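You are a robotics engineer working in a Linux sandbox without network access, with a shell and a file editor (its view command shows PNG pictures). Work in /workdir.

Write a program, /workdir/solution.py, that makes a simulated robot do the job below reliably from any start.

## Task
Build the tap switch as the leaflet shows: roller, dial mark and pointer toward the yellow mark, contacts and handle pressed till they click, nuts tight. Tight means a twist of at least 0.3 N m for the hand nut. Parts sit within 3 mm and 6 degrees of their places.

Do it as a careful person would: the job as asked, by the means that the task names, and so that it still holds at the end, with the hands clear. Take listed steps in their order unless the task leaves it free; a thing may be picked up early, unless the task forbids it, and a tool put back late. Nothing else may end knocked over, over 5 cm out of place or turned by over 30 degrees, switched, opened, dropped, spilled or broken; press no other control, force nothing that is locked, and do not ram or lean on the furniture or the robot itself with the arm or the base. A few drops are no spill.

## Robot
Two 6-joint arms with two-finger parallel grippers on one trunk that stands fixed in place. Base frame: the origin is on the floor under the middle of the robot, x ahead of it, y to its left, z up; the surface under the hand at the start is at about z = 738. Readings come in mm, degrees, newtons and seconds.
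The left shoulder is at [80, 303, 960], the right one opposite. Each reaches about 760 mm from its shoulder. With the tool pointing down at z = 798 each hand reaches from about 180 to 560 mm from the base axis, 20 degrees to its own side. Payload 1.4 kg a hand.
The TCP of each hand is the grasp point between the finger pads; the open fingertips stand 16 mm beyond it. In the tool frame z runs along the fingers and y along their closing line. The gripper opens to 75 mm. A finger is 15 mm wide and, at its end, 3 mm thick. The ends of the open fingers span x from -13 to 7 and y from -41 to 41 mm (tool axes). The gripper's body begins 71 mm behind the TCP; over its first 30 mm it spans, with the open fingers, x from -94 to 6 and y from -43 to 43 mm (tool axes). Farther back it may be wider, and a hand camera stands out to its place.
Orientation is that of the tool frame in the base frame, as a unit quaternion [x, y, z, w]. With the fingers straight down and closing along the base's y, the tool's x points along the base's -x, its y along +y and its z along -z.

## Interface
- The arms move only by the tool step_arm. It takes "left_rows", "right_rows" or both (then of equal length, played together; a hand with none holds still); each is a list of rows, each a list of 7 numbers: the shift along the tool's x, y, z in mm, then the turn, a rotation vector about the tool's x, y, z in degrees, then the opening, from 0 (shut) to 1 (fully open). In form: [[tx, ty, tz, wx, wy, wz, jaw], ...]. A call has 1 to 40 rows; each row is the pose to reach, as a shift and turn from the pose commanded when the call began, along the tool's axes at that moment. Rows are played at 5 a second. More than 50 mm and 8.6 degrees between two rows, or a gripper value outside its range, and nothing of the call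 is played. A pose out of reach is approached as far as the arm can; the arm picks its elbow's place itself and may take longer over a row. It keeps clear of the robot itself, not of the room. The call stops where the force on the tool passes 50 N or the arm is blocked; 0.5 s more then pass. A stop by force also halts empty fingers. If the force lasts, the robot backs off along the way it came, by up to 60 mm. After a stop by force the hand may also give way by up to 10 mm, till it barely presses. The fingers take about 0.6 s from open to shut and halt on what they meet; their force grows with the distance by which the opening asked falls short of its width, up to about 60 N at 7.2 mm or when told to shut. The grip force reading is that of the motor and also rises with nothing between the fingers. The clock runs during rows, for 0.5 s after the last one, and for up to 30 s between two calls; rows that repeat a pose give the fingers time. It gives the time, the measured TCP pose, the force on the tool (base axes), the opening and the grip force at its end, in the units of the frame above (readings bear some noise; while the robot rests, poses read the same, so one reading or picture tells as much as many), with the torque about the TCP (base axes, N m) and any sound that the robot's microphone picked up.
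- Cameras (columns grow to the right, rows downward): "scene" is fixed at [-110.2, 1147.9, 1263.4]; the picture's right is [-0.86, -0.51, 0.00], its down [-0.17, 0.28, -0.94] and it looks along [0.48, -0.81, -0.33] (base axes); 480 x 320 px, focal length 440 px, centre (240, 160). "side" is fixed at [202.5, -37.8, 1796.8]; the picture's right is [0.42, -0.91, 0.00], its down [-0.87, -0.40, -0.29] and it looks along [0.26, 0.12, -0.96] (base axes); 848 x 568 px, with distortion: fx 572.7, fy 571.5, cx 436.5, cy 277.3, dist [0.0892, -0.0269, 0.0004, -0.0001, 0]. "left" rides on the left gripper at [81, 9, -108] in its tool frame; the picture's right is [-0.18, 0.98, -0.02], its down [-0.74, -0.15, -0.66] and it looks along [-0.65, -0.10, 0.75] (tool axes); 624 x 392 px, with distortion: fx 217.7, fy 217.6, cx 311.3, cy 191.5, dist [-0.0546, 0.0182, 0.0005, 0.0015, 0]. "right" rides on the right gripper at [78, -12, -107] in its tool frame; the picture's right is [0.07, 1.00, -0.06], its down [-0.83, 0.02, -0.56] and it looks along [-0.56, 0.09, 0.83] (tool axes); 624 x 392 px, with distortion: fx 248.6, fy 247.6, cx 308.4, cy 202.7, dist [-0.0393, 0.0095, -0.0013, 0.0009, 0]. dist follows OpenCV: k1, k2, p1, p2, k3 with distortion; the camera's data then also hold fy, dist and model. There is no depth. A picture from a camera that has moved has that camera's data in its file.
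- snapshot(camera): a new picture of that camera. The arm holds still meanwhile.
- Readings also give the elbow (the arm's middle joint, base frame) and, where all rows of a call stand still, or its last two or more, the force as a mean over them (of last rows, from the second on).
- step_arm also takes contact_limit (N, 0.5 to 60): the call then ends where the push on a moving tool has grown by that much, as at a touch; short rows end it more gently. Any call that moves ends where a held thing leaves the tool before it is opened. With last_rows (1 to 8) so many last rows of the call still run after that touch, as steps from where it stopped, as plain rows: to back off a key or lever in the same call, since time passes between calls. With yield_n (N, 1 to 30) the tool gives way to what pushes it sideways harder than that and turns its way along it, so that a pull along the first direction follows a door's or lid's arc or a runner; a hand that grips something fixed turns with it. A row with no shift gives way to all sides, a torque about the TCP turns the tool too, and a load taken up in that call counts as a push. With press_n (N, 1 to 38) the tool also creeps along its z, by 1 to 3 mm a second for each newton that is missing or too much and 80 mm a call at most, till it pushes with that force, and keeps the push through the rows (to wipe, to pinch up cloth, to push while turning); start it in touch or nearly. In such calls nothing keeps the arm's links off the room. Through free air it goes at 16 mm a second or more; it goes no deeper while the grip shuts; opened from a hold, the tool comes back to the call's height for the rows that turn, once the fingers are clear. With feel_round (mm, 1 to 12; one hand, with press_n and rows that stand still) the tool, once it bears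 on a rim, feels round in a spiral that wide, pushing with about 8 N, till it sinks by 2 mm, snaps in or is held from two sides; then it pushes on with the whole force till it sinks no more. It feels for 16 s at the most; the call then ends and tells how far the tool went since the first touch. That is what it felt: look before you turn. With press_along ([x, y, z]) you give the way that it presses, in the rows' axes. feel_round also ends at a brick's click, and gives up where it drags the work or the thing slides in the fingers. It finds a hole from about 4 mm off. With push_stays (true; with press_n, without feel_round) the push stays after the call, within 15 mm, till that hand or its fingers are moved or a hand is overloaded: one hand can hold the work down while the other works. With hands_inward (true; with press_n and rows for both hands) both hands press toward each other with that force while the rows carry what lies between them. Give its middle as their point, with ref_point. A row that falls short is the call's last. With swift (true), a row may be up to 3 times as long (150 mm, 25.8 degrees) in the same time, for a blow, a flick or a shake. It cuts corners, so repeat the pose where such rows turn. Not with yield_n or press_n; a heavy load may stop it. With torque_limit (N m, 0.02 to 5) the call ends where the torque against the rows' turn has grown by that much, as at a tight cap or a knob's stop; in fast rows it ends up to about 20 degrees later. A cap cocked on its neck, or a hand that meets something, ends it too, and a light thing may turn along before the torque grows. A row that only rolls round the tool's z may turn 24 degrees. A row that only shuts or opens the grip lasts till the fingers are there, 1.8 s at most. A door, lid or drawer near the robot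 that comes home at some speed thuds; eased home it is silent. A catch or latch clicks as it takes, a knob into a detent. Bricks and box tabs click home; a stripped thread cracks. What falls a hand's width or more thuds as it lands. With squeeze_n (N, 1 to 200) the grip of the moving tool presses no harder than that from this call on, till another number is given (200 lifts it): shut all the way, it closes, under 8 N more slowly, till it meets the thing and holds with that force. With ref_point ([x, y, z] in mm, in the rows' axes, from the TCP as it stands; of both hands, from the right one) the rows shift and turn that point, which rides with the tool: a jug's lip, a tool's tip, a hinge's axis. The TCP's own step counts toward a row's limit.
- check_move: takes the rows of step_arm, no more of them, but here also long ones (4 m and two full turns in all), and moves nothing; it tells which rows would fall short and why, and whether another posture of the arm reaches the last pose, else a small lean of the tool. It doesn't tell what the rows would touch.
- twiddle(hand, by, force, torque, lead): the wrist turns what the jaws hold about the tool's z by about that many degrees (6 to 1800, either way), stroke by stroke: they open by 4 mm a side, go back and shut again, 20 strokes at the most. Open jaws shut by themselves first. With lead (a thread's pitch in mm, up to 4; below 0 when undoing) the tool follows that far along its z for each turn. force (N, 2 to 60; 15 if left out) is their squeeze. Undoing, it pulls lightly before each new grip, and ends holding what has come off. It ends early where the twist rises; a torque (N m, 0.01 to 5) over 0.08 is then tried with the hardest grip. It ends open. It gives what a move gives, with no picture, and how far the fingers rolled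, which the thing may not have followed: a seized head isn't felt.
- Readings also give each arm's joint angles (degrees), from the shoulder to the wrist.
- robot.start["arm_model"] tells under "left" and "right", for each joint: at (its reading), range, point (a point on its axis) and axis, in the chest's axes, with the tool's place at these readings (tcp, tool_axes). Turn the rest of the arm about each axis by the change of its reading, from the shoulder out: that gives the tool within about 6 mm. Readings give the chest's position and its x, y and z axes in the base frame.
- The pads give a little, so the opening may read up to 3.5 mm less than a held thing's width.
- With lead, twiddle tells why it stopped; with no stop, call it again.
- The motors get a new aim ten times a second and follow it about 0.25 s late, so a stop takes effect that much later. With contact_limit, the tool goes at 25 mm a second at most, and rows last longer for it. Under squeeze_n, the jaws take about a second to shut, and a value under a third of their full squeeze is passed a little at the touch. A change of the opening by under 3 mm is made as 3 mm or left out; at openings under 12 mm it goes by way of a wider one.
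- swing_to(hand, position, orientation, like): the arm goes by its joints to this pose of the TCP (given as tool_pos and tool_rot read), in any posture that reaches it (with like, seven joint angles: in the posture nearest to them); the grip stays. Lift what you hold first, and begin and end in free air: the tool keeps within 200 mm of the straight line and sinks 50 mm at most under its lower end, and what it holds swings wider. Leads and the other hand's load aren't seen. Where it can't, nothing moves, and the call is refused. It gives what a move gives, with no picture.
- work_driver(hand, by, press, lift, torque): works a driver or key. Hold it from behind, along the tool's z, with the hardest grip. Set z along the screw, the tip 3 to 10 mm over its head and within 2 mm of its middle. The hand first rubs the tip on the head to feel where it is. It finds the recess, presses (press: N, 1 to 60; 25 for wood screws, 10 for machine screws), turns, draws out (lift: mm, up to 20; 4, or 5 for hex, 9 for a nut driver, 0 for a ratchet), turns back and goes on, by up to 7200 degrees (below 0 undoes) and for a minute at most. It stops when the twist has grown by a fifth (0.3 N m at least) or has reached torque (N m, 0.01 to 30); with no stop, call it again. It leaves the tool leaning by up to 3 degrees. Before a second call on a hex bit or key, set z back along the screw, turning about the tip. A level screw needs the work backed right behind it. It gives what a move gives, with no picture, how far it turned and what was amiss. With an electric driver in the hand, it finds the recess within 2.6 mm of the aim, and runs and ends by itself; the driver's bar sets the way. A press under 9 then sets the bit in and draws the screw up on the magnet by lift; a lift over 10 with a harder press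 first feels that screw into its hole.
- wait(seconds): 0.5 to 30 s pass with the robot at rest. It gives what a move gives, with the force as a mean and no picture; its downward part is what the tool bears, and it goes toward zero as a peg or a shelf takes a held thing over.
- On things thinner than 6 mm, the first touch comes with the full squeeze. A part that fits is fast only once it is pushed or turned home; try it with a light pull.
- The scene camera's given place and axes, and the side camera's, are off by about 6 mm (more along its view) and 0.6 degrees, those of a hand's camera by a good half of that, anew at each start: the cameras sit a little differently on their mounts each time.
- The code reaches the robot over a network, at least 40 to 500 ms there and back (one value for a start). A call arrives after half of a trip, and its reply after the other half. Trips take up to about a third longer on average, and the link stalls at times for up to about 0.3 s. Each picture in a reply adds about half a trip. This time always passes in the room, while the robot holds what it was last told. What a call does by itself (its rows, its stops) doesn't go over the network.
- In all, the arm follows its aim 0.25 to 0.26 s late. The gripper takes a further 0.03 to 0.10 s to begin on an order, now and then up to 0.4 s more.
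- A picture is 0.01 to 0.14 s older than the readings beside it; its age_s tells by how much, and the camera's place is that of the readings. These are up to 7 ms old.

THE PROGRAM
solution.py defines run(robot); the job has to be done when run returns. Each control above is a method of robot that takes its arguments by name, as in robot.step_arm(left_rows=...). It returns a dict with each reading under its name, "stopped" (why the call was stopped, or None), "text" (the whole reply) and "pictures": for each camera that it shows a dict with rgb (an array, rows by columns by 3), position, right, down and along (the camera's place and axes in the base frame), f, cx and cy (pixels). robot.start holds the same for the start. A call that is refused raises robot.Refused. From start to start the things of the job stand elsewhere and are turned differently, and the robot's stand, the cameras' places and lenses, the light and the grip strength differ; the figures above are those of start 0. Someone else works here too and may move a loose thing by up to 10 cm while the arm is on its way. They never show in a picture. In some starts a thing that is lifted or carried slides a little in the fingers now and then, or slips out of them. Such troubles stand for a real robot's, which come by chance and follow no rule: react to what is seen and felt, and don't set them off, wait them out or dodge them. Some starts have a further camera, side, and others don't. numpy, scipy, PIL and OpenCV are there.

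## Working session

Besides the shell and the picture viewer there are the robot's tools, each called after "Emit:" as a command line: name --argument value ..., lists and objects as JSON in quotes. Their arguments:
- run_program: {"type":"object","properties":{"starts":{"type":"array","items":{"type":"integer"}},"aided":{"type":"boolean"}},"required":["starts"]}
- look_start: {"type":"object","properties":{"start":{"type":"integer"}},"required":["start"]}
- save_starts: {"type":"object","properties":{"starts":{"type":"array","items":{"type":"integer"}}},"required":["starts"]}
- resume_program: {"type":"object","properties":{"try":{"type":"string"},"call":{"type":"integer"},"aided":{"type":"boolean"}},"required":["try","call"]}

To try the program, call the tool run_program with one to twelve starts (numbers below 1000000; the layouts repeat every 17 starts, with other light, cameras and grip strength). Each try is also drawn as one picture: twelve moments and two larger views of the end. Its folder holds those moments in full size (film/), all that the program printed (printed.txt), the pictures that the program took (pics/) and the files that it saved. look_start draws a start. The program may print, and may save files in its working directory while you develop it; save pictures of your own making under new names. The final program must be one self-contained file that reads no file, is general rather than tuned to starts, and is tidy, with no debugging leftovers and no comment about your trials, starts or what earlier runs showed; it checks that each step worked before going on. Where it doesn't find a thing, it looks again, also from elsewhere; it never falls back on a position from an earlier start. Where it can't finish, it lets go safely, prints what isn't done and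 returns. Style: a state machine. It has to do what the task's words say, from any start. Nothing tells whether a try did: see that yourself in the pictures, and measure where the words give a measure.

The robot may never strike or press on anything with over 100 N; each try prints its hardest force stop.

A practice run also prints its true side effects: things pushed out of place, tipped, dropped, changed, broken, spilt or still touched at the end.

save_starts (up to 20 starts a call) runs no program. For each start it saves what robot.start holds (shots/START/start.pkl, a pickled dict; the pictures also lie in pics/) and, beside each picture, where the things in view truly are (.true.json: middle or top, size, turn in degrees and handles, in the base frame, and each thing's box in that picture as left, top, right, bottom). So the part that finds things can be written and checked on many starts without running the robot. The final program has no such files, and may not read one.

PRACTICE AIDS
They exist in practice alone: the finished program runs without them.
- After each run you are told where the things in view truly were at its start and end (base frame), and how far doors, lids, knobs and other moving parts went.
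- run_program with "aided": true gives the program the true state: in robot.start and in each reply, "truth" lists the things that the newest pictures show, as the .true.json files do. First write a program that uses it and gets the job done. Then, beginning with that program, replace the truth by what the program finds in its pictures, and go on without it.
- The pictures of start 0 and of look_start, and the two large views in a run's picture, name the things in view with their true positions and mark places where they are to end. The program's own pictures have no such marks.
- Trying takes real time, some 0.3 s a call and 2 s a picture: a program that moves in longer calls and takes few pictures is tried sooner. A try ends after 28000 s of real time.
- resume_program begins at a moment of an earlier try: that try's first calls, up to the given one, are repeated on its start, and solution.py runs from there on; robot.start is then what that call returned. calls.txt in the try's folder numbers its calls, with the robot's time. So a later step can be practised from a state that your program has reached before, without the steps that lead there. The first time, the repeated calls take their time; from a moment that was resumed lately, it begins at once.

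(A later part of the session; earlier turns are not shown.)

```bash
cd /workdir && cat src/h_*
```

```text
@dataclass(eq=False)
class Part:
    kind: Kind
    pose: np.ndarray
    seat: np.ndarray = None  # its pose on the base, once it is fitted
    fast: bool = False  # whether it has also been pressed home or tightened
    tries: int = 0  # to make it fast


def patches(views, colour, z, radius, area):
    """The places (x, y) on a level where the views agree on a patch of colour, the clearest first."""
    cell = max(2.2, radius / 12)
    xs, ys = (np.arange(low - 2 * radius, high + 2 * radius, cell) for low, high in area)
    grid = np.stack(np.broadcast_arrays(xs[:, None], ys, z), -1)
    votes, total = 0.0, 0.05
    for view in views:
        pixels = view.pixels(grid)
        weight = view.shows(pixels) * np.clip(unit(view.pose[:3, 3] - grid)[..., 2] - 0.4, 0, 1)
        votes, total = votes + weight * colour(view.sample(pixels)), total + weight
    votes, n = np.float32(votes / total), int(2 * radius / cell)
    r = cell * np.hypot(*np.mgrid[-n:n + 1, -n:n + 1]) / radius
    inside, around = r <= 1, (r > 1.3) & (r <= 2)
    contrast = cv2.filter2D(votes, -1, inside / inside.sum() - around / around.sum())
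    peaks = (contrast >= cv2.dilate(contrast, np.uint8(r <= 1.5))) & (contrast > 0.1)
    peaks[:n] = peaks[-n:] = peaks[:, :n] = peaks[:, -n:] = False
    return sorted(zip(grid[peaks][:, :2], contrast[peaks]), key=lambda patch: -patch[1])


def best_views(views, shape, T):
    x, y, z = point(T, shape.middle)
    around = circle(shape.radius, z, x, y, n=8)
    return sorted(views, key=lambda view: length(view.pose[:3, 3] - (x, y, z))
                  / (0.01 + view.shows(view.pixels(around)).mean() ** 2))[:4]


class Bench:
    """What is known of the things on the table."""
    AREA = np.array([(190, 800), (-580, 580)])
    SURE, LIKELY = 0.5, 0.27  # share of its contours that a thing has to show anywhere, and where it is expected

    def __init__(self, arms):
        self.calibration, self.kinds = Calibration(arms), Catalogue()
        self.base, self.parts, self.fixtures = None, [], []
        self.base_moved = False

    @property
    def table(self):
        return self.calibration.table

    def things(self, without=()):
        known = [part for part in [self.base, *self.parts] if part and part not in without]
        return [(part.kind.shape, part.pose if part.seat is None else self.base.pose @ part.seat) for part in known]

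    def relief(self, without=(), extra=()):
        return Relief(self.table, [*self.things(without), *self.fixtures, *extra])

    def fitted(self, kind=None):
        return [part for part in self.parts if part.seat is not None and kind in (None, part.kind)]

    @property
    def loose(self):
        return [part for part in self.parts if part.seat is None]

    def first_due(self, parts):
        kind = min((part.kind for part in parts), key=self.kinds.order.index)
        return [part for part in parts if part.kind is kind]

    def riders(self, T):
        """The fitted parts as they would stand if the base had a pose."""
        return [(part.kind.shape, T @ part.seat) for part in self.fitted()]

    def missing(self, kind):
        return len(kind.seats) - sum(part.kind is kind for part in self.parts)

    @property
    def complete(self):
        return not any(map(self.missing, self.kinds.order))

    def occupied(self, p):
        return any(shape.hides(point(inverse(T), [*p[:2], self.table])[None], point(inverse(T), [*p[:2], 1200]), 2)[0]
                   for shape, T in self.things())

    def locate(self, part, views, slack, turn=12, enough=SURE):
        """Refines a resting part's pose, which may be so many mm and degrees off, and tells how well it shows."""
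        T, shape, screens = part.pose, part.kind.shape, self.things([part])
        rise, tilt = (4, 0.7) if shape.is_big else (0.7 * len(views), 0.2)  # only a big thing's size tells its height
        doubt, scores, shares = spread(slack, slack, rise, tilt, tilt, turn), [0.0], [0.05]
        for view in views:
            slide = 2 * np.sqrt(doubt[0, 0] + doubt[1, 1]) * view.focal[0] / length(view.pose[:3, 3] - T[:3, 3])
            found = fit(view, shape, T, doubt, screens, int(np.clip(slide, 3, 36)))
            scores.append(found.score), shares.append(found.share ** 2)
            if found.score > enough:
                T, doubt = found.pose, 2 * found.doubt + spread(1.5, 1.5, 1, 0.05, 0.05, 1)
        level = shift(z=0 if shape.is_big else part.pose[2, 3] - T[2, 3])
        if part.kind is self.kinds.contact and self.bore_shows(T, views, screens) < 0:
            T = T @ shift(z=2 * shape.middle[2]) @ UPSIDE_DOWN
        return Fit(level @ T, doubt, np.average(scores, weights=shares), np.sqrt(max(shares)))

    def sight_base(self, view):
        """The base's pose as one view has it, which makes up for the arm's errors in that posture."""
        return fit(view, self.kinds.base.shape, self.base.pose, spread(4, 4, 3, 0.5, 0.5, 2), self.things([self.base]), 12)

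    def shows_seated(self, part, view):
        home = shift(z=part.kind.short) @ self.sight_base(view).pose @ part.seat
        found = fit(view, part.kind.shape, home, spread(0.4, 0.4, 6, 0.5, 0.5, 3), self.things([part]), 12)
        note("seated", part.kind.name, found.score * 100, found.share * 100, difference(found.pose, home), view=view, items=[(part.kind.shape, found.pose)], loud=1)
        return found.score > self.LIKELY and abs(found.pose[2, 3] - home[2, 3]) < 5

    def bore_shows(self, T, views, screens):
        """Above 0 if a contact's dark bore is at the end where the pose has it, below 0 if it is at the other."""
        evidence, half = 0.0, self.kinds.contact.shape.middle[2]
        for view in views:
            eye = view.pose[:3, 3]
            facing = unit(point(inverse(T), eye) - half * Z)[2]
            z = half * (1 + np.sign(facing))
            rings = np.vstack([circle(1, z, n=10), circle(4.4, z, n=10)])
            points = apply(T, rings)
            hidden = any(s.hides(apply(inverse(S), points), point(inverse(S), eye), 0).any() for s, S in screens)
            if abs(facing) > 0.25 + 0.3 / len(views) and view.shows(view.pixels(points)).all() and not hidden:
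                green = view.sample(view.pixels(apply(T @ shift(*np.mgrid[-2:3, -2:3].reshape(2, -1)), rings)))[..., 1]
                darkest = (green[:, :10].mean(1) / (np.percentile(green[:, 10:], 20, axis=1) + 1e-3)).min()
                evidence += np.clip(darkest - 0.69, -0.35, 0.2) * facing ** 3 / length(eye - points[0]) ** 2
        return evidence

    def guesses(self, kind, rest, place, views, slack):
        """The likeliest poses of a kind that rests in a given way with its patch at a place, and the best views of it."""
        patch = point(rest, kind.patch)
        turns = [0] if len(kind.twins(rest)) > 1 else np.arange(0, 360, 10 if kind.shape.is_big else 22.5)
        guesses = shift(*place, self.table) @ rot("z", turns) @ shift(*-patch[:2]) @ rest
        views = best_views(views, kind.shape, guesses[0])
        reach = int(slack * views[0].focal[0] / length(views[0].pose[:3, 3] - guesses[0, :3, 3])) + 2
        outlines = [Outline(views[0], kind.shape, T, most=120) for T in guesses]
        matches = np.array([o.best_slide(reach)[1] if len(o.points) > 5 else 0 for o in outlines])
        return guesses[np.argsort(-matches)[:3]], views

    def matches(self, kind, views, area, slack, count):
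        """Merits and poses of what looks like a kind, the best first. Odd rests are tried only if need be."""
        matches = []
        for i, rest in enumerate(kind.rests):
            places = patches(views, kind.colour, self.table + point(rest, kind.patch)[2], kind.patch_radius, area)
            for place, contrast in itertools.islice((p for p in places if not self.occupied(p[0])), count + 9):
                if sum(merit > 0.95 for merit, _ in matches) < count:
                    guesses, nearest = self.guesses(kind, rest, place, views, slack)
                    found = best_fit(self.locate(Part(kind, T), nearest, slack) for T in guesses)
                    matches.append((found.score + 0.4 * min(contrast, 0.7) - 0.1 * (i > 0), found.pose))
            if sum(merit > 0.85 for merit, _ in matches) >= count:
                break
        note(kind.name, [(round(m, 2), T[:3, 3].round(), round(T[2, 2], 1)) for m, T in sorted(matches, key=lambda m: -m[0])[:count + 2]])
        return sorted(matches, key=lambda match: -match[0])

    def refresh(self, views):
        """Follows loose parts that have shifted a little, and forgets those that are gone from their places."""
        for part in self.loose:
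            found = self.locate(part, best_views(views, part.kind.shape, part.pose), 7)
            note("refresh", part.kind.name, found.score * 100, found.share * 100, difference(found.pose, part.pose)) if found.share > 0.9 and (found.score < 0.5 or length(found.pose[:3, 3] - part.pose[:3, 3]) > 8) else 0
            if found.score > self.SURE:
                part.pose = found.pose
            elif found.score < self.LIKELY and found.share > 0.9:
                self.parts.remove(part)

    def discover(self, views, area=AREA):
        """Adds the missing parts that the views show, and gives the places of the best doubtful matches."""
        doubtful = {}
        self.refresh(views)
        for kind in sorted(self.kinds.order, key=lambda kind: -kind.shape.radius) * 2:
            slack = 3 + min(kind.shape.radius / 5, 8)
            for merit, T in self.matches(kind, views, area, slack, self.missing(kind)) if self.missing(kind) else ():
                if self.missing(kind) and not self.occupied(point(T, kind.shape.middle)):
                    if merit > 0.72:
                        self.parts.append(Part(kind, T))
                    else:
                        doubtful.setdefault(kind, T[:3, 3])
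        return [place for kind, place in doubtful.items() if self.missing(kind)]

    def discover_base(self, views):
        """Finds the base roughly, in views whose poses may still be some degrees off."""
        kind, plate = self.kinds.base, self.kinds.plate
        mark = point(plate.seats[0], plate.patch) if self.fitted(plate) else MARK * self.calibration.scale
        places = [place for place, _ in patches(views, kind.colour, self.table + BASE_HEIGHT, kind.patch_radius, self.AREA)]
        for place in ([self.base.pose[:2, 3]] if self.base else []) + places[:4]:
            for view in self.guesses(kind, kind.rests[0], place, views, 0)[1]:
                found = best_fit(fit(view, kind.shape, T, spread(30, 30, 20, 4, 4, 6), (), 40, (8, 5, 3, 1.5))
                                 for T in self.guesses(kind, kind.rests[0], place, [view], 40)[0])
                found = fit(view, kind.shape, found.pose, spread(5, 5, 5, 1, 1, 1), self.riders(found.pose))
                either_way = found.pose @ rot("z", [0, 180])
                marks = view.pixels(point(either_way, mark))
                yellow = view.sample(marks) @ (0, 1, -1)
                note("base", place, found.score * 100, found.pose[:3, 3], yellow * 100, view.shows(marks))
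                if found.score > self.SURE and view.shows(marks).all() and np.ptp(yellow) > 0.15:
                    self.base = Part(kind, either_way[yellow.argmax()])
                    return True
        return False

    def calibrate(self, views):
        """Learns from views of the base where it now stands, and corrects their poses."""
        calibration, earlier = self.calibration, len(self.calibration.sightings)
        calibration.stands.append(np.r_[self.base.pose[:2, 3], heading(self.base.pose[:2, 0])])
        for slide, reaches in (36, (8, 5, 3, 1.5)), (0, (4, 2.5, 1.5)):
            del calibration.sightings[earlier:]
            for view in views:
                found = fit(view, self.kinds.base.shape, calibration.base, spread(20, 20, 20, 4, 4, 4),
                            self.things([self.base]), slide, reaches)
                if found.score > self.SURE and found.share > 0.4:
                    calibration.add(view, found)
            calibration.solve()
            self.kinds.rescale(calibration.scale)
            for view in views:
                view.pose = view.arm.forward(view.joints, view.arm.errors) @ view.rounding @ view.arm.eye
        self.base.pose, self.base_moved = calibration.base, False
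        note("calibrated", len(views), len(calibration.sightings) - earlier, round(calibration.scale * 100, 1), calibration.table, calibration.stands[-1], *[a.errors for a in calibration.arms])
```

```bash
cd /workdir && cat src/i_*
```

```text
# ---------------------------------------------------------------- planning

PLAY = 7.0  # room between an open finger and the part
WORK_PLACE = np.array([325.0, 0.0])  # where both hands reach all over the base from straight above


@dataclass
class Move:
    """A hand takes hold of a part and brings it along a way of poses."""
    cost: float
    arm: Arm = None
    part: Part = None
    grasp: np.ndarray = None  # the tool's pose in the part's frame
    width: float = 0.0
    way: list = ()
    seat: np.ndarray = None  # the pose on the base where the way ends, if it does
    sweep: float = 0.0  # how far the hand can roll from its grasp
    hold: "Move" = None  # how the other hand meanwhile holds the base down

    @property
    def tool(self):
        return self.way[0] @ self.grasp

    def follow(self, displacement):
        self.way[0] = displacement @ self.way[0]


@dataclass
class Nudge:
    """Shut fingers, led through the tool poses, pull a part over the table to about the outcome."""
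    cost: float
    arm: Arm
    part: Part
    tools: np.ndarray
    outcome: np.ndarray

    @property
    def tool(self):
        return self.tools[0]

    def follow(self, displacement):
        self.tools = displacement @ self.tools


def cheapest(moves):
    return min(moves, key=lambda move: move.cost, default=Move(np.inf))


def effort(arm, tools, openings, relief, step=8, margins=(3, 9)):
    """How awkward each pose of the tool is: infinite if it is out of reach or would touch something."""
    costs = np.full(tools.shape[:-2], np.inf)
    downward = tools[..., 2, 2] < -0.5
    tools, openings = tools[downward], np.broadcast_to(np.round(openings), downward.shape)[downward]
    leeway = np.minimum(arm.solve(tools)[1], arm.solve(shift(z=25) @ tools)[1] + 2)
    prices = np.where(leeway > 2, 1 / np.maximum(leeway, 2) + 0.5 * (1 + tools[:, 2, 2]), np.inf)
    for T in arm.mishaps:
        prices += 1.5 * ((length(tools[:, :3, 3] - T[:3, 3]) < 15) & (abs(tools - T)[:, :3, :3].max((1, 2)) < 0.3))
    for opening in np.unique(openings):
        chosen = np.flatnonzero((openings == opening) & np.isfinite(prices))
        for some in np.array_split(chosen, 1 + len(chosen) // 150):
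            points = apply(tools[some], arm.cloud(opening, step))
            prices[some] += np.select([~relief.clear(points, margin) for margin in margins], [np.inf, 0.5])
    costs[downward] = prices
    return costs


def push_effort(arm, tools):
    """A hard push is commanded far beyond the tool's pose. It is awkward if that comes too near the trunk."""
    aims = chain(arm.mount, pushing(arm.mount, arm.solve(tools)[0], -PUSHES[-1] * Z))[-1]
    return np.maximum(TRUNK[:, 0].max() - apply(aims, arm.cloud(20, 30))[..., 0].min(-1), 0) / 50


def eased(tools, most):
    """Tool poses with the gripper's heel raised off the table; the held part leans by that angle, up to the most."""
    excess = np.clip(np.degrees(np.arcsin(np.clip(tools[..., 2, 0], -1, 1))) - 36, 0, most)
    return tools @ shift(*PINCH) @ rot("y", -excess) @ shift(*-PINCH)


class Router:
    """Finds the cheapest chain of moves that fits a part of one kind, setting it down in between where need be.

    A hold is an arm with one of the kind's grasps. For each hold, `onward` is the cost of all that follows."""

    def __init__(self, bench, arms, kind, base_pose, reserved=()):
        self.bench, self.arms, self.kind, self.base_pose, self.reserved = bench, arms, kind, base_pose, reserved
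        taken = [part.seat[:3, 3] for part in bench.fitted(kind)]
        seats = np.vstack([kind.twins(s) for s in kind.seats if all(length(s[:3, 3] - t) > 10 for t in taken)])
        relief = Relief(bench.table, []) if reserved else bench.relief()
        costs = self.holds(base_pose @ seats, relief) + np.tile(kind.drawbacks, len(arms))
        costs = np.maximum(costs, self.holds(shift(z=kind.entry) @ base_pose @ seats, relief))
        costs[:, np.tile(kind.grasps[:, 2, 2] > -0.99, len(arms))] = np.inf  # parts are fitted from straight above
        for arm, own in zip(arms, np.hsplit(costs, len(arms))) if kind.clicks else ():
            own[own < np.inf] += push_effort(arm, (base_pose @ seats[:, None] @ kind.grasps)[own < np.inf])
        self.onward, self.seats = costs.min(0), list(seats[costs.argmin(0)])
        self.goals = base_pose @ seats[costs.argmin(0)]

    def holds(self, poses, relief, lean=0, **options):
        """The cost of each hold at each pose of a part."""
        tools = eased(poses[:, None] @ self.kind.grasps, lean)
        tools[abs(tools[..., 2, 1]) > 0.27] = np.eye(4)  # the jaws have to close about level
        return np.hstack([effort(arm, tools, self.kind.widths + 2 * PLAY, relief, **options) for arm in self.arms])

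    def spots(self, relief):
        """The roomiest spot in each field of the table."""
        fields = np.mgrid[260:590:10, -450:450:10].reshape(2, 3, 11, 6, 15).transpose(1, 3, 2, 4, 0).reshape(18, -1, 2)
        room = np.minimum(relief.room(fields), 130) - 0.05 * length(fields - fields.mean(1, keepdims=True))
        return fields[np.arange(18), room.argmax(1)][room.max(1) > 45]

    def add_stopovers(self):
        """Also considers setting the part down on the way. While room is reserved, it has to be set down."""
        kind, relief = self.kind, self.bench.relief(extra=self.reserved)
        stops, putting, taking = [], [], []
        for (x, y), rest in itertools.product(self.spots(relief), kind.rests[:2] if kind.is_round else [UPRIGHT]):
            poses = shift(x, y, self.bench.table) @ rot("z", TURNS) @ shift(*-point(rest, kind.shape.middle)[:2]) @ rest
            crowding = np.select([~relief.clear(apply(poses, kind.skin), margin) for margin in (24, 44)], [np.inf, 0.3])
            put, take = (self.holds(poses, relief, lean, step=20, margins=(12, 24)) for lean in (9, 0))
            take = take + np.tile(kind.drawbacks, len(self.arms))
            stops.append(poses)
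            putting.append(put + crowding[:, None] + length((x, y) - WORK_PLACE) / 2000)
            taking.append(take if len(kind.twins(rest)) == 1 else np.broadcast_to(take.min(0), take.shape))
        if stops:
            stops, putting, taking = np.vstack(stops), np.vstack(putting), np.vstack(taking)
            onward = self.onward
            for _ in range(4):
                detours = 1 + putting + (taking + onward).min(1, keepdims=True)
                onward = np.minimum(self.onward, detours.min(0))
            for hold in np.flatnonzero((onward < self.onward) | bool(self.reserved)):
                stop = detours[:, hold].argmin()
                self.onward[hold], self.goals[hold], self.seats[hold] = detours[stop, hold], stops[stop], None

    def first_move(self, part):
        kind, poses = self.kind, self.kind.twins(part.pose)
        costs = self.holds(poses, self.bench.relief([part])) + np.tile(kind.drawbacks, len(self.arms)) + self.onward
        costs += length(self.goals[:, :3, 3] - part.pose[:3, 3]) / 2000
        costs -= np.hstack([(poses[:, None] @ kind.grasps)[..., :3, 0] @ arm.pose[:3, 0] / 20 for arm in self.arms])
        twin, hold = np.unravel_index(costs.argmin(), costs.shape)
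        arm, grasp = divmod(hold, len(kind.grasps))
        return Move(costs[twin, hold], self.arms[arm], part, kind.grasps[grasp], kind.widths[grasp],
                    [poses[twin], self.goals[hold]], self.seats[hold])

    def nudge(self, part):
        """A pull with shut fingers that leaves a part better placed: nearer, freer or, for the plate, turned."""
        kind, T, table, moves = self.kind, part.pose, self.bench.table, []
        relief = lane = self.bench.relief([part])
        pulls = [(kind.shape.middle, shift(*step) @ T) for r in (40, 75) for step in circle(r, 0, n=12)]
        if kind is self.bench.kinds.plate:
            lane = Relief(table, self.bench.things([part]))
            pulls = [(70 * end * X, T @ shift(-14 * end) @ rot("z", turn) @ shift(14 * end))
                     for end in (-1, 1) for turn in (-60, -40, 40, 60)]
        for hook, after in pulls:
            on_table = after[0, 3] > min(T[0, 3], 280) and abs(after[1, 3]) < max(abs(T[1, 3]), 420)
            if not (on_table and lane.clear(apply(between(T, after, 4), kind.skin), 2).all()):
                continue
            start, pull = point(T, hook), point(after, hook) - point(T, hook)
            skin = apply(T, kind.skin) - start
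            rim = -(skin @ unit(pull))[abs(np.cross(skin, unit(pull))[:, 2]) < 9].min()
            start[2] = max(start[2] + skin[:, 2].min(), table + 0.7 * min(np.ptp(skin[:, 2]), 24))
            afterward = min((self.holds(kind.twins(after), relief) + self.onward).min(), 8)
            for arm, behind in itertools.product(self.arms, (18, 10, 2, -6)):
                track = np.linspace(start - unit(pull) * (rim + behind), start + pull - unit(pull) * (rim + 4), 4)
                turns = rot("y", -np.r_[10:40:10, 40:60:3][:, None]) @ DOWN @ rot("z", [-90, 0, 90]) @ shift(*-PINCH)
                tools = (shift(*track.T) @ rot("z", heading(track - arm.mount[:3, 3])))[:, None, None] @ turns
                costs = effort(arm, tools, 0, relief, 12)
                roll = costs.min(1).max(0).argmin()
                cost = costs.min(1).max(0)[roll] + afterward - behind / 10 + length(track[-1] - arm.mount[:3, 3]) / 100
                moves.append(Nudge(cost, arm, part, tools[range(4), costs[:, :, roll].argmin(1), roll], after))
        return cheapest(moves)


def plan_press(bench, arms, part):
    """The best way to put shut fingers on top of a fitted part."""
    T, moves = bench.base.pose @ part.seat, []
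    grasps = shift(z=part.kind.shape.corners[:, 2].max() + FINGERTIP) @ DOWN @ rot("z", TURNS)
    for arm in arms:
        costs = effort(arm, shift(z=Relief.HEADROOM) @ T @ grasps, 0, bench.relief([part])) + push_effort(arm, T @ grasps)
        moves.append(Move(costs.min(), arm, part, grasps[costs.argmin()], 0, [T]))
    return cheapest(moves)


def plan_hold(bench, arm, nut):
    """The best way to hold the base down with shut fingers, clear of the other arm and the nut that it turns."""
    T = bench.base.pose
    spots = bench.calibration.scale * flat([(-72 * np.sign(nut.seat[0, 3]), y) for y in (-45, 45)], 0)
    leans = rot("z", TURNS[:, None, None]) @ rot("y", [[15], [25], [35]]) @ DOWN @ rot("z", TURNS[::3])
    grasps = (shift(*spots.T)[:, None, None, None] @ leans @ shift(z=-FINGERTIP)).reshape(-1, 4, 4)
    costs = effort(arm, shift(z=Relief.HEADROOM) @ T @ grasps, 0, bench.relief())
    grasps, costs, cloud = grasps[np.isfinite(costs)], costs[np.isfinite(costs)], arm.cloud(0, 30)
    hands = apply(inverse(arm.mount) @ T @ grasps, [*cloud[cloud[:, 2] < -50], (-44, 0, -200)])
    lane = apply(inverse(arm.mount), np.linspace((T @ nut.seat)[:3, 3], arm.partner.mount[:3, 3], 9))
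    lane = np.vstack(apply(rot("z", -arm.side * np.array([0, 12, 24])), lane))  # also while the hand swings in
    room = np.min([length((share * hands - p)[..., :2]).min(1) for share in (0.6, 0.8, 1) for p in lane], 0)
    return cheapest(Move(cost + 200 / gap, arm, bench.base, grasp, 0, [T])
                    for cost, gap, grasp in zip(costs, room, grasps) if gap > 115)


def plan_twist(bench, arms, nut):
    """The hand and the grasp with which a nut can be turned in long strokes."""
    T, width, moves = bench.base.pose @ nut.seat, nut.kind.widths[0], []
    grasps = shift(z=12) @ DOWN @ shift(*-PINCH) @ rot("z", np.arange(0, 720, 5))
    for rank, arm in enumerate(arms):
        hold = plan_hold(bench, arm.partner, nut)
        free = np.isfinite(effort(arm, T @ grasps, width + 2 * PLAY, Relief(bench.table, [])))
        for first, after in np.flatnonzero(np.diff(np.pad(free, 1))).reshape(-1, 2):
            sweep = 5 * (after - 1 - first)
            if sweep >= 20:
                cost = 100 / sweep + 0.1 * rank + min(hold.cost, 3)
                moves.append(Move(cost, arm, nut, grasps[first], width, [T], sweep=sweep, hold=hold))
    return cheapest(moves)


def trailing(T, hook, track):
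    """The poses of the base while a stud is led along a track: it swivels about a point near the other stud."""
    arm = -1.9 * hook * (1, 1, 0)
    tail, poses = point(T, hook + arm), []
    for p in track:
        tail = p + unit(tail - p) * length(arm)
        poses.append(shift(*p) @ rot("z", heading(tail - p) - heading(arm)) @ shift(*-hook))
    return np.array(poses)


def plan_tow(bench, arms):
    """The best way to tow the base to the work place by a stud, and the parts that lie in it."""
    base, kind, plans = bench.base, bench.kinds.base, []
    half = kind.shape.corners.max(0)[:2]

    def in_the_way(points, way, margin):
        distances = length(np.maximum(abs(apply(inverse(way), points)[..., :2]) - half, 0)).min(1)
        margins = np.linspace(min(distances[0] - 2, margin), 2 * margin, len(way))
        return (distances < np.clip(margins, 1, 1.5 * margin)).any()

    for side, bow in itertools.product((-1, 1), (0, -60, 60, -120, 120)):
        chosen = (side * kind.grasps[:, 0, 3] > 0) & (kind.grasps[:, 2, 2] < -0.6) & (kind.grasps[:, 2, 0] < 0.1)
        grasps = kind.grasps[chosen]
        hook = point(grasps[0], PINCH)
        start = point(base.pose, hook)
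        end, t = np.r_[WORK_PLACE, start[2]], np.linspace(0, 1, 23)[:, None]
        for _ in range(8):
            way = trailing(base.pose, hook, start + t * (end - start) + 2 * t * (1 - t) * bow * np.cross(Z, unit(end - start)))
            miss = WORK_PLACE - way[-1, :2, 3]
            end[:2] += miss
        blocking = [part for part in bench.loose if in_the_way(apply(part.pose, part.kind.skin), way, 20)]
        cost = sum(part.kind.shape.radius / 20 for part in blocking) + (abs(bow) + length(end - start)) / 300 + length(miss)
        if not any(in_the_way(apply(T, shape.skin(10)), way, 14) for shape, T in bench.fixtures):
            rest = Shape([solid for solid in kind.shape.solids if length((solid.middle - hook)[:2]) > 5])
            reliefs = [Relief(bench.table, [(rest, T), *bench.riders(T)]) for T in way[::11]]
            pulls, clutter = unit(np.gradient(point(way, hook), axis=0))[::11], bench.relief([base, *blocking, *bench.fitted()])
            for arm in arms:  # a pull along the pads may draw the stud out from between them
                costs = [effort(arm, T @ grasps, 30, relief, 16) + ((T @ grasps)[:, :3, 0] @ pull) ** 2
                         for T, relief, pull in zip(way[::11], reliefs, pulls)]
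                grazes = ~clutter.clear(apply(way[::2, None] @ grasps, arm.cloud(30, 20)), 14).all(0)
                costs = np.maximum.accumulate(costs) + kind.drawbacks[chosen] + 3 * grazes
                for stage, price in (2, 0), (1, 3):  # the grasp serves all the way, or else half of it
                    move = Move(cost + price + costs[stage].min(), arm, base, grasps[costs[stage].argmin()], 8)
                    move.way = way if stage == 2 and length(end - start) < 200 else way[:12]
                    plans.append((move, way, blocking))
    return min(plans, key=lambda plan: plan[0].cost, default=(Move(np.inf), [], []))


def plan_part(bench, arms, parts, base_pose, reserved=()):
    """The best move for one of those parts whose turn comes first."""
    parts = bench.first_due(parts)
    router = Router(bench, arms, parts[0].kind, base_pose, reserved)
    move = cheapest(map(router.first_move, parts))
    if reserved or move.cost > 1.2:
        router.add_stopovers()
        move = cheapest(map(router.first_move, parts))
    return move if move.cost < np.inf else cheapest(map(router.nudge, parts))


def plan_next(bench, arms):
    """The base has to come to the work place, over a cleared way; then the parts follow in the leaflet's order."""
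    if length(bench.base.pose[:2, 3] - WORK_PLACE) > 30 and not bench.fitted(bench.kinds.spacer):
        tow, way, blocking = plan_tow(bench, arms)
        if tow.cost < np.inf:
            reserved = [(bench.kinds.base.shape, T) for T in way[::2]]
            move = plan_part(bench, arms, blocking, way[-1], reserved) if blocking else tow
            return move if move.cost < np.inf else tow
    return plan_part(bench, arms, bench.loose, bench.base.pose)
```

```bash
cd /workdir && cat src/j_*
```

```text
# ---------------------------------------------------------------- the job

class State(Enum):
    SURVEY = auto()
    FIND_BASE = auto()
    PLAN = auto()
    INSPECT = auto()
    SEARCH = auto()
    TOW = auto()
    APPROACH = auto()
    NUDGE = auto()
    PICK_UP = auto()
    SET_DOWN = auto()
    INSERT = auto()
    PRESS = auto()
    VERIFY = auto()
    PRESS_AGAIN = auto()
    TIGHTEN = auto()
    RECOVER = auto()
    FINISH = auto()


# x, distance from the middle line, z and forward tilt of the hand for the pictures that cover the table
LOOKOUTS = ((300, 380, 1000, 0), (430, 380, 1000, 15), (555, 360, 975, 25), (500, 120, 975, 25), (430, 130, 1000, 15),
            (300, 130, 1000, 0))


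class Job:
    """A state machine: each state has a method of its name, which returns the next state."""

    def __init__(self, robot):
        self.robot = robot
        self.arms = [Arm(robot, hand) for hand in HANDS]
        self.arms[1].partner, self.arms[0].partner = self.arms
        self.bench = Bench(self.arms)
        self.arm = self.move = self.held = None
        self.leads = []  # places where a missing part may be
        self.random = np.random.default_rng(0)
        self.patience = 120  # plans that may still be made

    def run(self, state=State.SURVEY):
        while state:
            note("STATE", state.name, job=self)
            try:
                state = getattr(self, state.name.lower())()
            except (Setback, self.robot.Refused, ValueError) as setback:
                note(traceback.format_exc()) if isinstance(setback, ValueError) else 0
                print(f"{state.name}: {setback}")
                self.patience -= 3
                state = None if state is State.FINISH else State.RECOVER if self.patience > -20 else State.FINISH

    # ---- helpers

    def park(self, arm):
        arm.travel(shift(250, 480 * arm.side, 960) @ rot("z", 45 * arm.side) @ DOWN, self.bench.relief())

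    def call_up(self, arm):
        if self.arm not in (arm, None):
            self.park(self.arm)
        self.arm = arm
        return arm

    def look_from(self, arm, T):
        self.call_up(arm).jaw = FULL_OPENING
        arm.travel(T, self.bench.relief())
        return arm.look(self.bench.table)

    def look_over(self, arm):
        turn = rot("z", self.random.uniform(-25, 25) if self.bench.base else 0)
        return [self.look_from(arm, shift(x, y * arm.side, z) @ rot("y", -tilt) @ DOWN @ turn) for x, y, z, tilt in LOOKOUTS]

    def look_at(self, arm, place, count, nearest=False):
        """Views of a place from postures that differ as much as they can, or else just enough."""
        stand_off = [shift(*-arm.eye[:3, 3] - distance * np.array([-0.27, 0, 0.96])) for distance in (260, 320)]
        tools = np.array([shift(*place) @ rot("z", turn) @ rot("y", tilt) @ rot("x", lean) @ DOWN @ back for turn in TURNS
                          for tilt in (-30, -15, 0, 15, 30) for lean in (-20, 0, 20) for back in stand_off])
        (joints, leeway), (x, y, z) = arm.solve(tools), tools[:, :3, 3].T
        fine = (leeway > 8) & (z > self.bench.table + 145) & (y * arm.side > -200) & (x > 280) & (x < 560)
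        fine[fine] = self.bench.relief().gap(apply(tools[fine], arm.cloud(FULL_OPENING, 30)), 20) > 20
        tools, joints = tools[fine], joints[fine]
        novelty = self.random.uniform(0.8, 1, len(tools)) * (70 if nearest else 200)
        for _ in range(min(count, len(tools))):
            best = np.argmax(novelty - 0.2 * abs(joints - arm.joints).max(1))
            yield self.look_from(arm, tools[best])
            novelty = np.minimum(novelty, length((joints - joints[best]) * (1, 1, 1, 2, 2, 0.7)))

    def both_arms(self):
        return self.arm, self.arm.partner

    def forget(self, part):
        if part in self.bench.parts:
            self.leads = [point(part.pose, part.kind.shape.middle)]
            self.bench.parts.remove(part)

    def carry(self, T):
        """Takes the held part to a pose, and sees how it now sits in the fingers."""
        arm, part = self.arm, self.move.part
        arm.travel(T @ inverse(self.held), self.bench.relief([part]), apply(self.held, part.kind.skin))
        view = arm.look(self.bench.table)
        free, view.free = view.free, np.ones_like(view.free)
        axes = np.kron(np.eye(2), arm.pose[:3, :3])
        kept, slid = (fit(view, part.kind.shape, arm.pose @ self.held, axes @ doubt @ axes.T,
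                          [(gripper(round(arm.width)), arm.pose)], slide)
                      for doubt, slide in ((spread(2, 0.5, 1.5, 0.5, 2, 1), 8), (spread(6, 4, 6, 1, 12, 4), 20)))
        found = slid if slid.score > kept.score + 0.2 else kept
        note("in hand", kept.score * 100, slid.score * 100, found.share * 100, difference(inverse(arm.pose) @ found.pose, self.held), arm.width, view=view, items=[(part.kind.shape, found.pose)])
        if found.score > 0.2:
            self.held = inverse(arm.pose) @ found.pose
        elif found.share > 0.1 and len(self.move.way) > 1:
            raise Setback(f"the {part.kind.name} doesn't sit right in the fingers")
        part.pose, view.free = arm.pose @ self.held, free
        return view

    def sight_seat(self, view, seat):
        found = self.bench.sight_base(view)
        note("base", found.score * 100, found.share * 100, difference(found.pose, self.bench.base.pose), view=view, items=[(self.bench.kinds.base.shape, found.pose)])
        if found.score < self.bench.SURE:
            self.bench.base_moved = True
            raise Setback("the base is not where it was")
        return found.pose @ seat

    def touch(self, home, height):
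        """Brings the tool over a pose, just clear of a height, and lowers it. Tells how far above the pose it stays."""
        arm, above = self.arm, shift(z=height + 3) @ home
        arm.follow([shift(z=max(above[2, 3] - arm.pose[2, 3], 0)) @ arm.pose, above, above])
        arm.settle(above, (0.8, 0.8, 2), 3)
        return arm.lower(home)

    def screw_down(self, start, roll):
        """Runs a nut down in long strokes, and in small steps where it resists. Gives the twist that it has taken."""
        arm, move, turned, wary, twists = self.arm, self.move, 0, 0, [0]

        def roll_by(degrees, **options):
            tools = start @ rot("z", roll + np.linspace(0, degrees, int(abs(degrees) / 8) + 2)[1:])
            return arm.follow([*tools, tools[-1]], **options)

        while turned < 3600 and len(twists) < 12 and max(twists) < 2 * TIGHT:
            if roll > move.sweep - 4:
                back = roll // LOBE * LOBE or roll  # whole lobes, so that the shutting fingers don't turn the nut
                arm.grip(move.width + 2 * PLAY)
                roll_by(-back)
                roll -= back
            if arm.jaw:
                arm.grip(0, squeeze_n=200)
            if abs(arm.width - move.width) > 5:
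                raise Setback("the fingers missed the hand nut")
            stroke = 4 if wary else move.sweep - roll
            stopped = roll_by(stroke, torque_limit=1.0 if wary else 0.4)["stopped"]
            if stopped:
                self.bear_down()
                stroke = wrap(heading((inverse(start) @ arm.pose)[:2, 0]) - roll - stroke / 2) + stroke / 2
            roll, turned, resists = roll + stroke, turned + max(stroke, 4), arm.twist > TIGHT / 2
            note("stroke", wary, roll, turned, arm.width, arm.twist * 100, difference(arm.pose, start @ rot("z", roll)), arm.strain[5], bool(stopped), arm.heard)
            wary = 2 if stopped or resists else max(wary - 1, 0)
            twists = twists + [arm.twist] * resists if wary else [0]
        return max(twists)

    def bear_down(self):
        if self.move.hold.arm:
            self.move.hold.arm.follow([self.move.hold.tool] * 4, np.outer([3, 7, 11, 12], -Z))

    @contextlib.contextmanager
    def base_held(self):
        """Meanwhile the other hand holds the base down, if there is room for it."""
        hold, arm = self.move.hold, self.move.hold.arm
        note("hold", hold.cost, hold.arm and hold.tool[:3, 2:].T.ravel())
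        if arm is None:
            yield
            return
        try:
            arm.jaw = 0
            arm.travel(shift(z=25) @ hold.tool, self.bench.relief())
            arm.line(hold.tool, 40)
            self.bear_down()
            note("holding", difference(arm.pose, hold.tool))
            yield
        finally:
            note("held", difference(arm.pose, hold.tool))
            arm.line(shift(z=20) @ arm.pose, 40)
            self.park(arm)

    def let_go(self, rise):
        if abs(self.arm.strain).max() > 1.2:
            self.arm.follow([self.arm.pose])
        self.arm.grip(self.move.width + 2 * PLAY)
        self.held = None
        self.arm.line(shift(z=rise) @ self.arm.pose)

    # ---- states

    def survey(self):
        """Finds the base, calibrates the arms on it, and finds the parts."""
        bench, views = self.bench, []
        self.arm = self.arms[1]
        for arm in self.arms:
            for y, z in (300, 900), (220, 930), (380, 880):
                self.call_up(arm).travel(shift(330, y * arm.side, z) @ rot("y", 10) @ DOWN, bench.relief())
                if arm.find_eye(bench.table):
                    break
            views += self.look_over(arm)
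        if not bench.discover_base(views):
            self.patience -= 25
            raise Setback("the base is not to be seen")
        closer = [view for arm in self.both_arms() for view in self.look_at(arm, bench.base.pose[:3, 3], 4)]
        bench.calibrate(views + closer)
        self.leads = bench.discover(views + closer)
        bench.fixtures = bench.fixtures or [(STAND, part.pose) for part in bench.loose if part.kind is bench.kinds.plate]
        return State.PLAN

    def find_base(self):
        """Calibrates the arms on the base, after it has been moved."""
        bench, place = self.bench, self.bench.base.pose[:3, 3]
        views = [view for arm in self.both_arms() for view in self.look_at(arm, place, 4)]
        if not bench.discover_base(views):
            return State.SURVEY
        bench.calibrate(views)
        self.leads = bench.discover(views)
        return State.PLAN

    def plan(self):
        """Chooses what comes next."""
        bench = self.bench
        self.patience, self.move = self.patience - 1, None
        if self.patience <= 0:
            return State.FINISH
        if bench.base_moved:
            return State.FIND_BASE
        for part in bench.fitted():
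            if not part.fast and part.tries < 3:
                part.tries += 1
                planner, state = (plan_twist, State.TIGHTEN) if part.kind is bench.kinds.nut else (plan_press, State.PRESS_AGAIN)
                self.move = planner(bench, self.both_arms(), part)
                return state if self.move.cost < np.inf else State.FINISH
        if not bench.complete:
            return State.SEARCH
        if not bench.loose:
            return State.FINISH
        for elbow_limit in ELBOW_LIMITS:
            for arm in self.arms:
                arm.elbow_limit = elbow_limit
            self.move = plan_next(bench, self.arms)
            if self.move.cost < np.inf:
                return State.TOW if self.move.part is bench.base else State.APPROACH
        return State.INSPECT

    def inspect(self):
        """Has a closer look at the parts that no move was found for: they may lie better than it seemed from afar."""
        bench = self.bench
        self.patience -= 15
        for part in bench.first_due(bench.loose):
            place = point(part.pose, part.kind.shape.middle)
            arm = min(self.arms, key=lambda arm: length(place - arm.mount[:3, 3]))
            toward = shift(*place) @ rot("z", heading(place - arm.mount[:3, 3]))
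            tools = np.array([toward @ shift(-back, 0, up) @ rot("y", -tilt) @ DOWN
                              for back in range(10, 150, 10) for up in (70, 140) for tilt in (0, 20, 35, 45)])
            for T in tools[np.isfinite(effort(arm, tools, FULL_OPENING, bench.relief(), 20, (20, 20)))][:1]:
                found = bench.locate(part, [self.look_from(arm, T)], 12)
                note("inspected", part.kind.name, found.score * 100, found.pose[:3, 3], difference(found.pose, part.pose))
                if found.score > bench.SURE:
                    part.pose = found.pose
                else:
                    self.forget(part)
        return State.PLAN

    def search(self):
        """Looks for missing parts, first where they are suspected, then all over the table."""
        bench = self.bench
        if self.leads:
            x, y, _ = self.leads.pop(0)
            arm = self.arm if y * self.arm.side > -100 else self.arm.partner
            views = []
            for view in self.look_at(arm, (np.clip(x, 300, 580), y, bench.table), 3, nearest=True):
                views.append(view)
                if len(views) > 1:
                    bench.discover(views)
                if bench.complete:
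                    break
        else:
            self.patience -= 10
            self.leads = bench.discover([view for arm in self.both_arms() for view in self.look_over(arm)])
        return State.PLAN

    def tow(self):
        """Tows the base by a stud, pulling as hard as its friction turns out to demand."""
        move, bench = self.move, self.bench
        arm = self.call_up(move.arm)
        arm.jaw = 32
        arm.travel(shift(z=70) @ move.tool, bench.relief())
        tool = self.sight_seat(arm.look(bench.table), move.grasp)
        arm.follow(shift(z=[60, 50, 34, 17, 0, 0]) @ tool)
        arm.settle(tool, 2)
        arm.grip(0, squeeze_n=200)
        if arm.width < 3:
            raise Setback("the fingers missed the stud")
        tools, bench.base_moved = move.way @ move.grasp, True
        pull, ways = 7.0, unit(np.gradient(point(tools, PINCH), axis=0))
        for leg in np.array_split(range(len(tools)), len(tools) // 3):
            arm.follow(tools[leg], pull * ways[leg])
            lag = point(tools[leg[-1]] - arm.pose, PINCH) @ ways[leg[-1]]
            pull = np.clip(pull + 0.22 * lag, 2, 20)
        note("towed", pull, difference(arm.pose, tools[-1]), arm.width, move.way[-1][:2, 3], heading(move.way[-1][:2, 0]))
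        bench.base.pose = shift(*(point(arm.pose, PINCH) - point(tools[-1], PINCH))[:2]) @ move.way[-1]
        self.let_go(60)
        return State.FIND_BASE

    def approach(self):
        """Hovers over the part and sees whether it is still there."""
        move, bench = self.move, self.bench
        arm, part = self.call_up(move.arm), move.part
        arm.jaw = min(FULL_OPENING, 2 * part.kind.shape.radius + 20)
        arm.travel(shift(z=60) @ move.tool, bench.relief())
        view = arm.look(bench.table)
        found = bench.locate(part, [view], 8, enough=bench.LIKELY)
        note(arm.hand, part.kind.name, type(move).__name__, move.cost, found.score * 100, found.share * 100, found.pose[:3, 3], difference(found.pose, part.pose), view=view, items=[(part.kind.shape, found.pose)])
        if found.score < (bench.LIKELY if part.kind is bench.kinds.spacer else bench.SURE - 0.05):
            self.forget(part)
            return State.SEARCH
        off = difference(found.pose, part.pose)
        move.follow(found.pose @ inverse(part.pose) if len(part.kind.twins(part.pose)) == 1 else shift(*off[:3]))
        part.pose = found.pose
        if length(off[:3]) > 12 or arm.solve(move.tool)[1] < -2:
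            return State.PLAN
        return State.NUDGE if isinstance(move, Nudge) else State.PICK_UP

    def nudge(self):
        arm, tools = self.arm, self.move.tools
        arm.jaw = 0
        above = shift(z=35) @ tools[0]
        arm.follow([above, above, *(T for A, B in zip([above, *tools], tools) for T in between(A, B, 5)), tools[-1]])
        arm.line(shift(z=40) @ tools[-1])
        self.move.part.pose = self.move.outcome
        self.forget(self.move.part)
        return State.SEARCH

    def pick_up(self):
        arm, move = self.arm, self.move
        arm.jaw = min(FULL_OPENING, move.width + 2 * PLAY)
        arm.follow(shift(z=[50, 40, 28, 16, 6, 0, 0]) @ move.tool)
        note("down", difference(arm.pose, move.tool))
        arm.settle(move.tool, (2.5, 2.5, 2), 2)
        arm.grip(0, squeeze_n=35)
        note("gripped", arm.width, move.width, difference(arm.pose, move.tool))
        if abs(arm.width - move.width) > 5:
            raise Setback(f"the fingers missed the {move.part.kind.name}")
        slip = difference(inverse(arm.pose) @ move.tool, np.eye(4)) * (1, 0, 1, 0, 1, 0)  # the pads set the rest right
        self.held = nudged(np.eye(4), slip) @ inverse(move.grasp)
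        return State.SET_DOWN if move.seat is None else State.INSERT

    def set_down(self):
        arm, part, goal = self.arm, self.move.part, self.move.way[-1]
        above = shift(z=30) @ eased(goal @ inverse(self.held), 16)
        self.carry(above @ self.held)
        tool = eased(goal @ inverse(self.held), 16)
        arm.follow(shift(z=[18, 8, 3, 0, -2, -2]) @ tool)
        note("set", difference(arm.pose, tool), goal[:3, 3], difference(arm.pose @ self.held, goal))
        part.pose = shift(*difference(arm.pose, tool)[:2]) @ goal
        self.let_go(35)
        return State.PLAN

    def insert(self):
        """Puts the part on its pin, feeling round about for it if it doesn't slide on at once."""
        arm, bench, kind, seat = self.arm, self.bench, self.move.part.kind, self.move.seat
        arm.heard = ""
        view = self.carry(shift(z=kind.entry + 12) @ bench.base.pose @ seat)
        place = self.sight_seat(view, seat)
        if kind is bench.kinds.nut:  # it sinks so little that the stud's height has to be felt first
            sight = unit(view.pose[:3, 3] - place[:3, 3])
            error = self.touch(place @ inverse(self.held) @ shift(y=5), kind.entry + 2) - kind.entry
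            note("probed", error)
            place = shift(*np.clip(error, -4, 4) * sight / sight[2]) @ place
        height, sunk = kind.entry, kind.short + min(5, (kind.entry - kind.short) / 2)
        for attempt in range(3 if kind is bench.kinds.contact else 9):
            x, y, _ = point(rot("z", 137.5 * attempt), 1.3 * attempt ** 0.5 * X)
            turn = self.random.normal() * 40 / kind.shape.radius * (attempt > 1 and not kind.is_round)
            home = place @ shift(x, y) @ rot("z", turn) @ inverse(self.held)
            height = self.touch(home, height)
            note("tried", attempt, difference(arm.pose, place @ inverse(self.held)))
            if height > sunk:
                arm.rub(shift(z=height) @ home, 5)
                height = arm.lower(shift(*difference(arm.pose, home)[:2]) @ home)
                note("rubbed", attempt, difference(arm.pose, place @ inverse(self.held)))
            if height < sunk and length(difference(arm.pose @ self.held, place)[:2]) < 6:
                return State.PRESS if kind.clicks else State.VERIFY
            height = max(height, kind.entry - 2)
        raise Setback(f"the {kind.name} doesn't go on")

    def press(self):
        """Presses the held part harder and harder till it clicks."""
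        self.arm.grip(0, squeeze_n=200)
        self.move.part.fast = self.arm.press_home()
        return State.VERIFY

    def verify(self):
        """Lets go and, unless the part has clicked, sees whether it sits in its place."""
        arm, bench, part = self.arm, self.bench, self.move.part
        self.let_go(45)
        part.seat = self.move.seat
        part.pose = bench.base.pose @ part.seat
        if not part.fast:
            views = itertools.chain([arm.look(bench.table)], self.look_at(arm, part.pose[:3, 3], 2))
            if any(bench.shows_seated(part, view) for view in views):
                part.fast = not part.kind.short
            else:
                print(f"The {part.kind.name} is not in its place.")
                self.forget(part)
        return State.PLAN

    def press_again(self):
        """Presses a part home with shut fingers on its top."""
        bench, move = self.bench, self.move
        arm = self.call_up(move.arm)
        arm.jaw = 0
        arm.travel(shift(z=35) @ move.tool, bench.relief())
        tool = self.sight_seat(arm.look(bench.table), move.part.seat) @ move.grasp
        arm.line(shift(z=5) @ tool, 50)
        arm.settle(shift(z=5) @ tool, (0.8, 0.8, 2))
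        arm.heard = ""
        arm.lower(tool)
        move.part.fast = arm.press_home()
        arm.line(shift(z=35) @ tool)
        return State.PLAN

    def tighten(self):
        bench, move = self.bench, self.move
        arm, roll = self.call_up(move.arm), move.sweep % LOBE
        arm.jaw = move.width + 2 * PLAY
        arm.travel(shift(z=35) @ move.tool @ rot("z", roll), bench.relief())
        start = self.sight_seat(arm.look(bench.table), move.part.seat) @ move.grasp
        arm.line(start @ rot("z", roll), 50)
        with self.base_held():
            move.part.fast = self.screw_down(start, roll) > TIGHT
            self.let_go(30)
        return State.PLAN

    def recover(self):
        """Puts back what the hand still holds, or else has the part looked for."""
        arm, move = self.arm, self.move
        if not self.bench.base:
            return State.SURVEY if self.patience > 0 else State.FINISH
        arm.relax()
        if move and move.arm:
            move.arm.mishaps.append(move.tool if self.held is None else move.way[-1] @ move.grasp)
        if self.held is not None:
            arm.grip(0)
            if arm.width > 4 and self.patience > -10:
                clear = shift(z=move.part.kind.entry + 10) @ arm.pose
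                arm.line(clear, 40)
                if move.seat is not None and arm.pose[2, 3] < clear[2, 3] - 12:  # it is fast on its pin
                    return State.VERIFY
                move.way = move.way[:1]
                return State.SET_DOWN
            move.part.pose, self.held = arm.pose @ self.held, None
        arm.grip(max(arm.width + 2 * PLAY, arm.jaw))
        if move and move.part and move.part.seat is None:
            self.forget(move.part)
        self.move = None
        arm.line(shift(z=np.clip(self.bench.table + 170 - arm.pose[2, 3], 0, 45)) @ arm.pose)
        return State.PLAN

    def finish(self):
        for kind in self.bench.kinds.order:
            fitted = self.bench.fitted(kind)
            if len(fitted) < len(kind.seats):
                print(f"Not done: {len(kind.seats) - len(fitted)} x {kind.name} not fitted.")
            if not all(part.fast for part in fitted):
                print(f"Not done: a {kind.name} is in its place, but not fast.")
        for arm in self.both_arms():
            arm.jaw = FULL_OPENING
            self.park(arm)


def run(robot):
    Job(robot).run()
```

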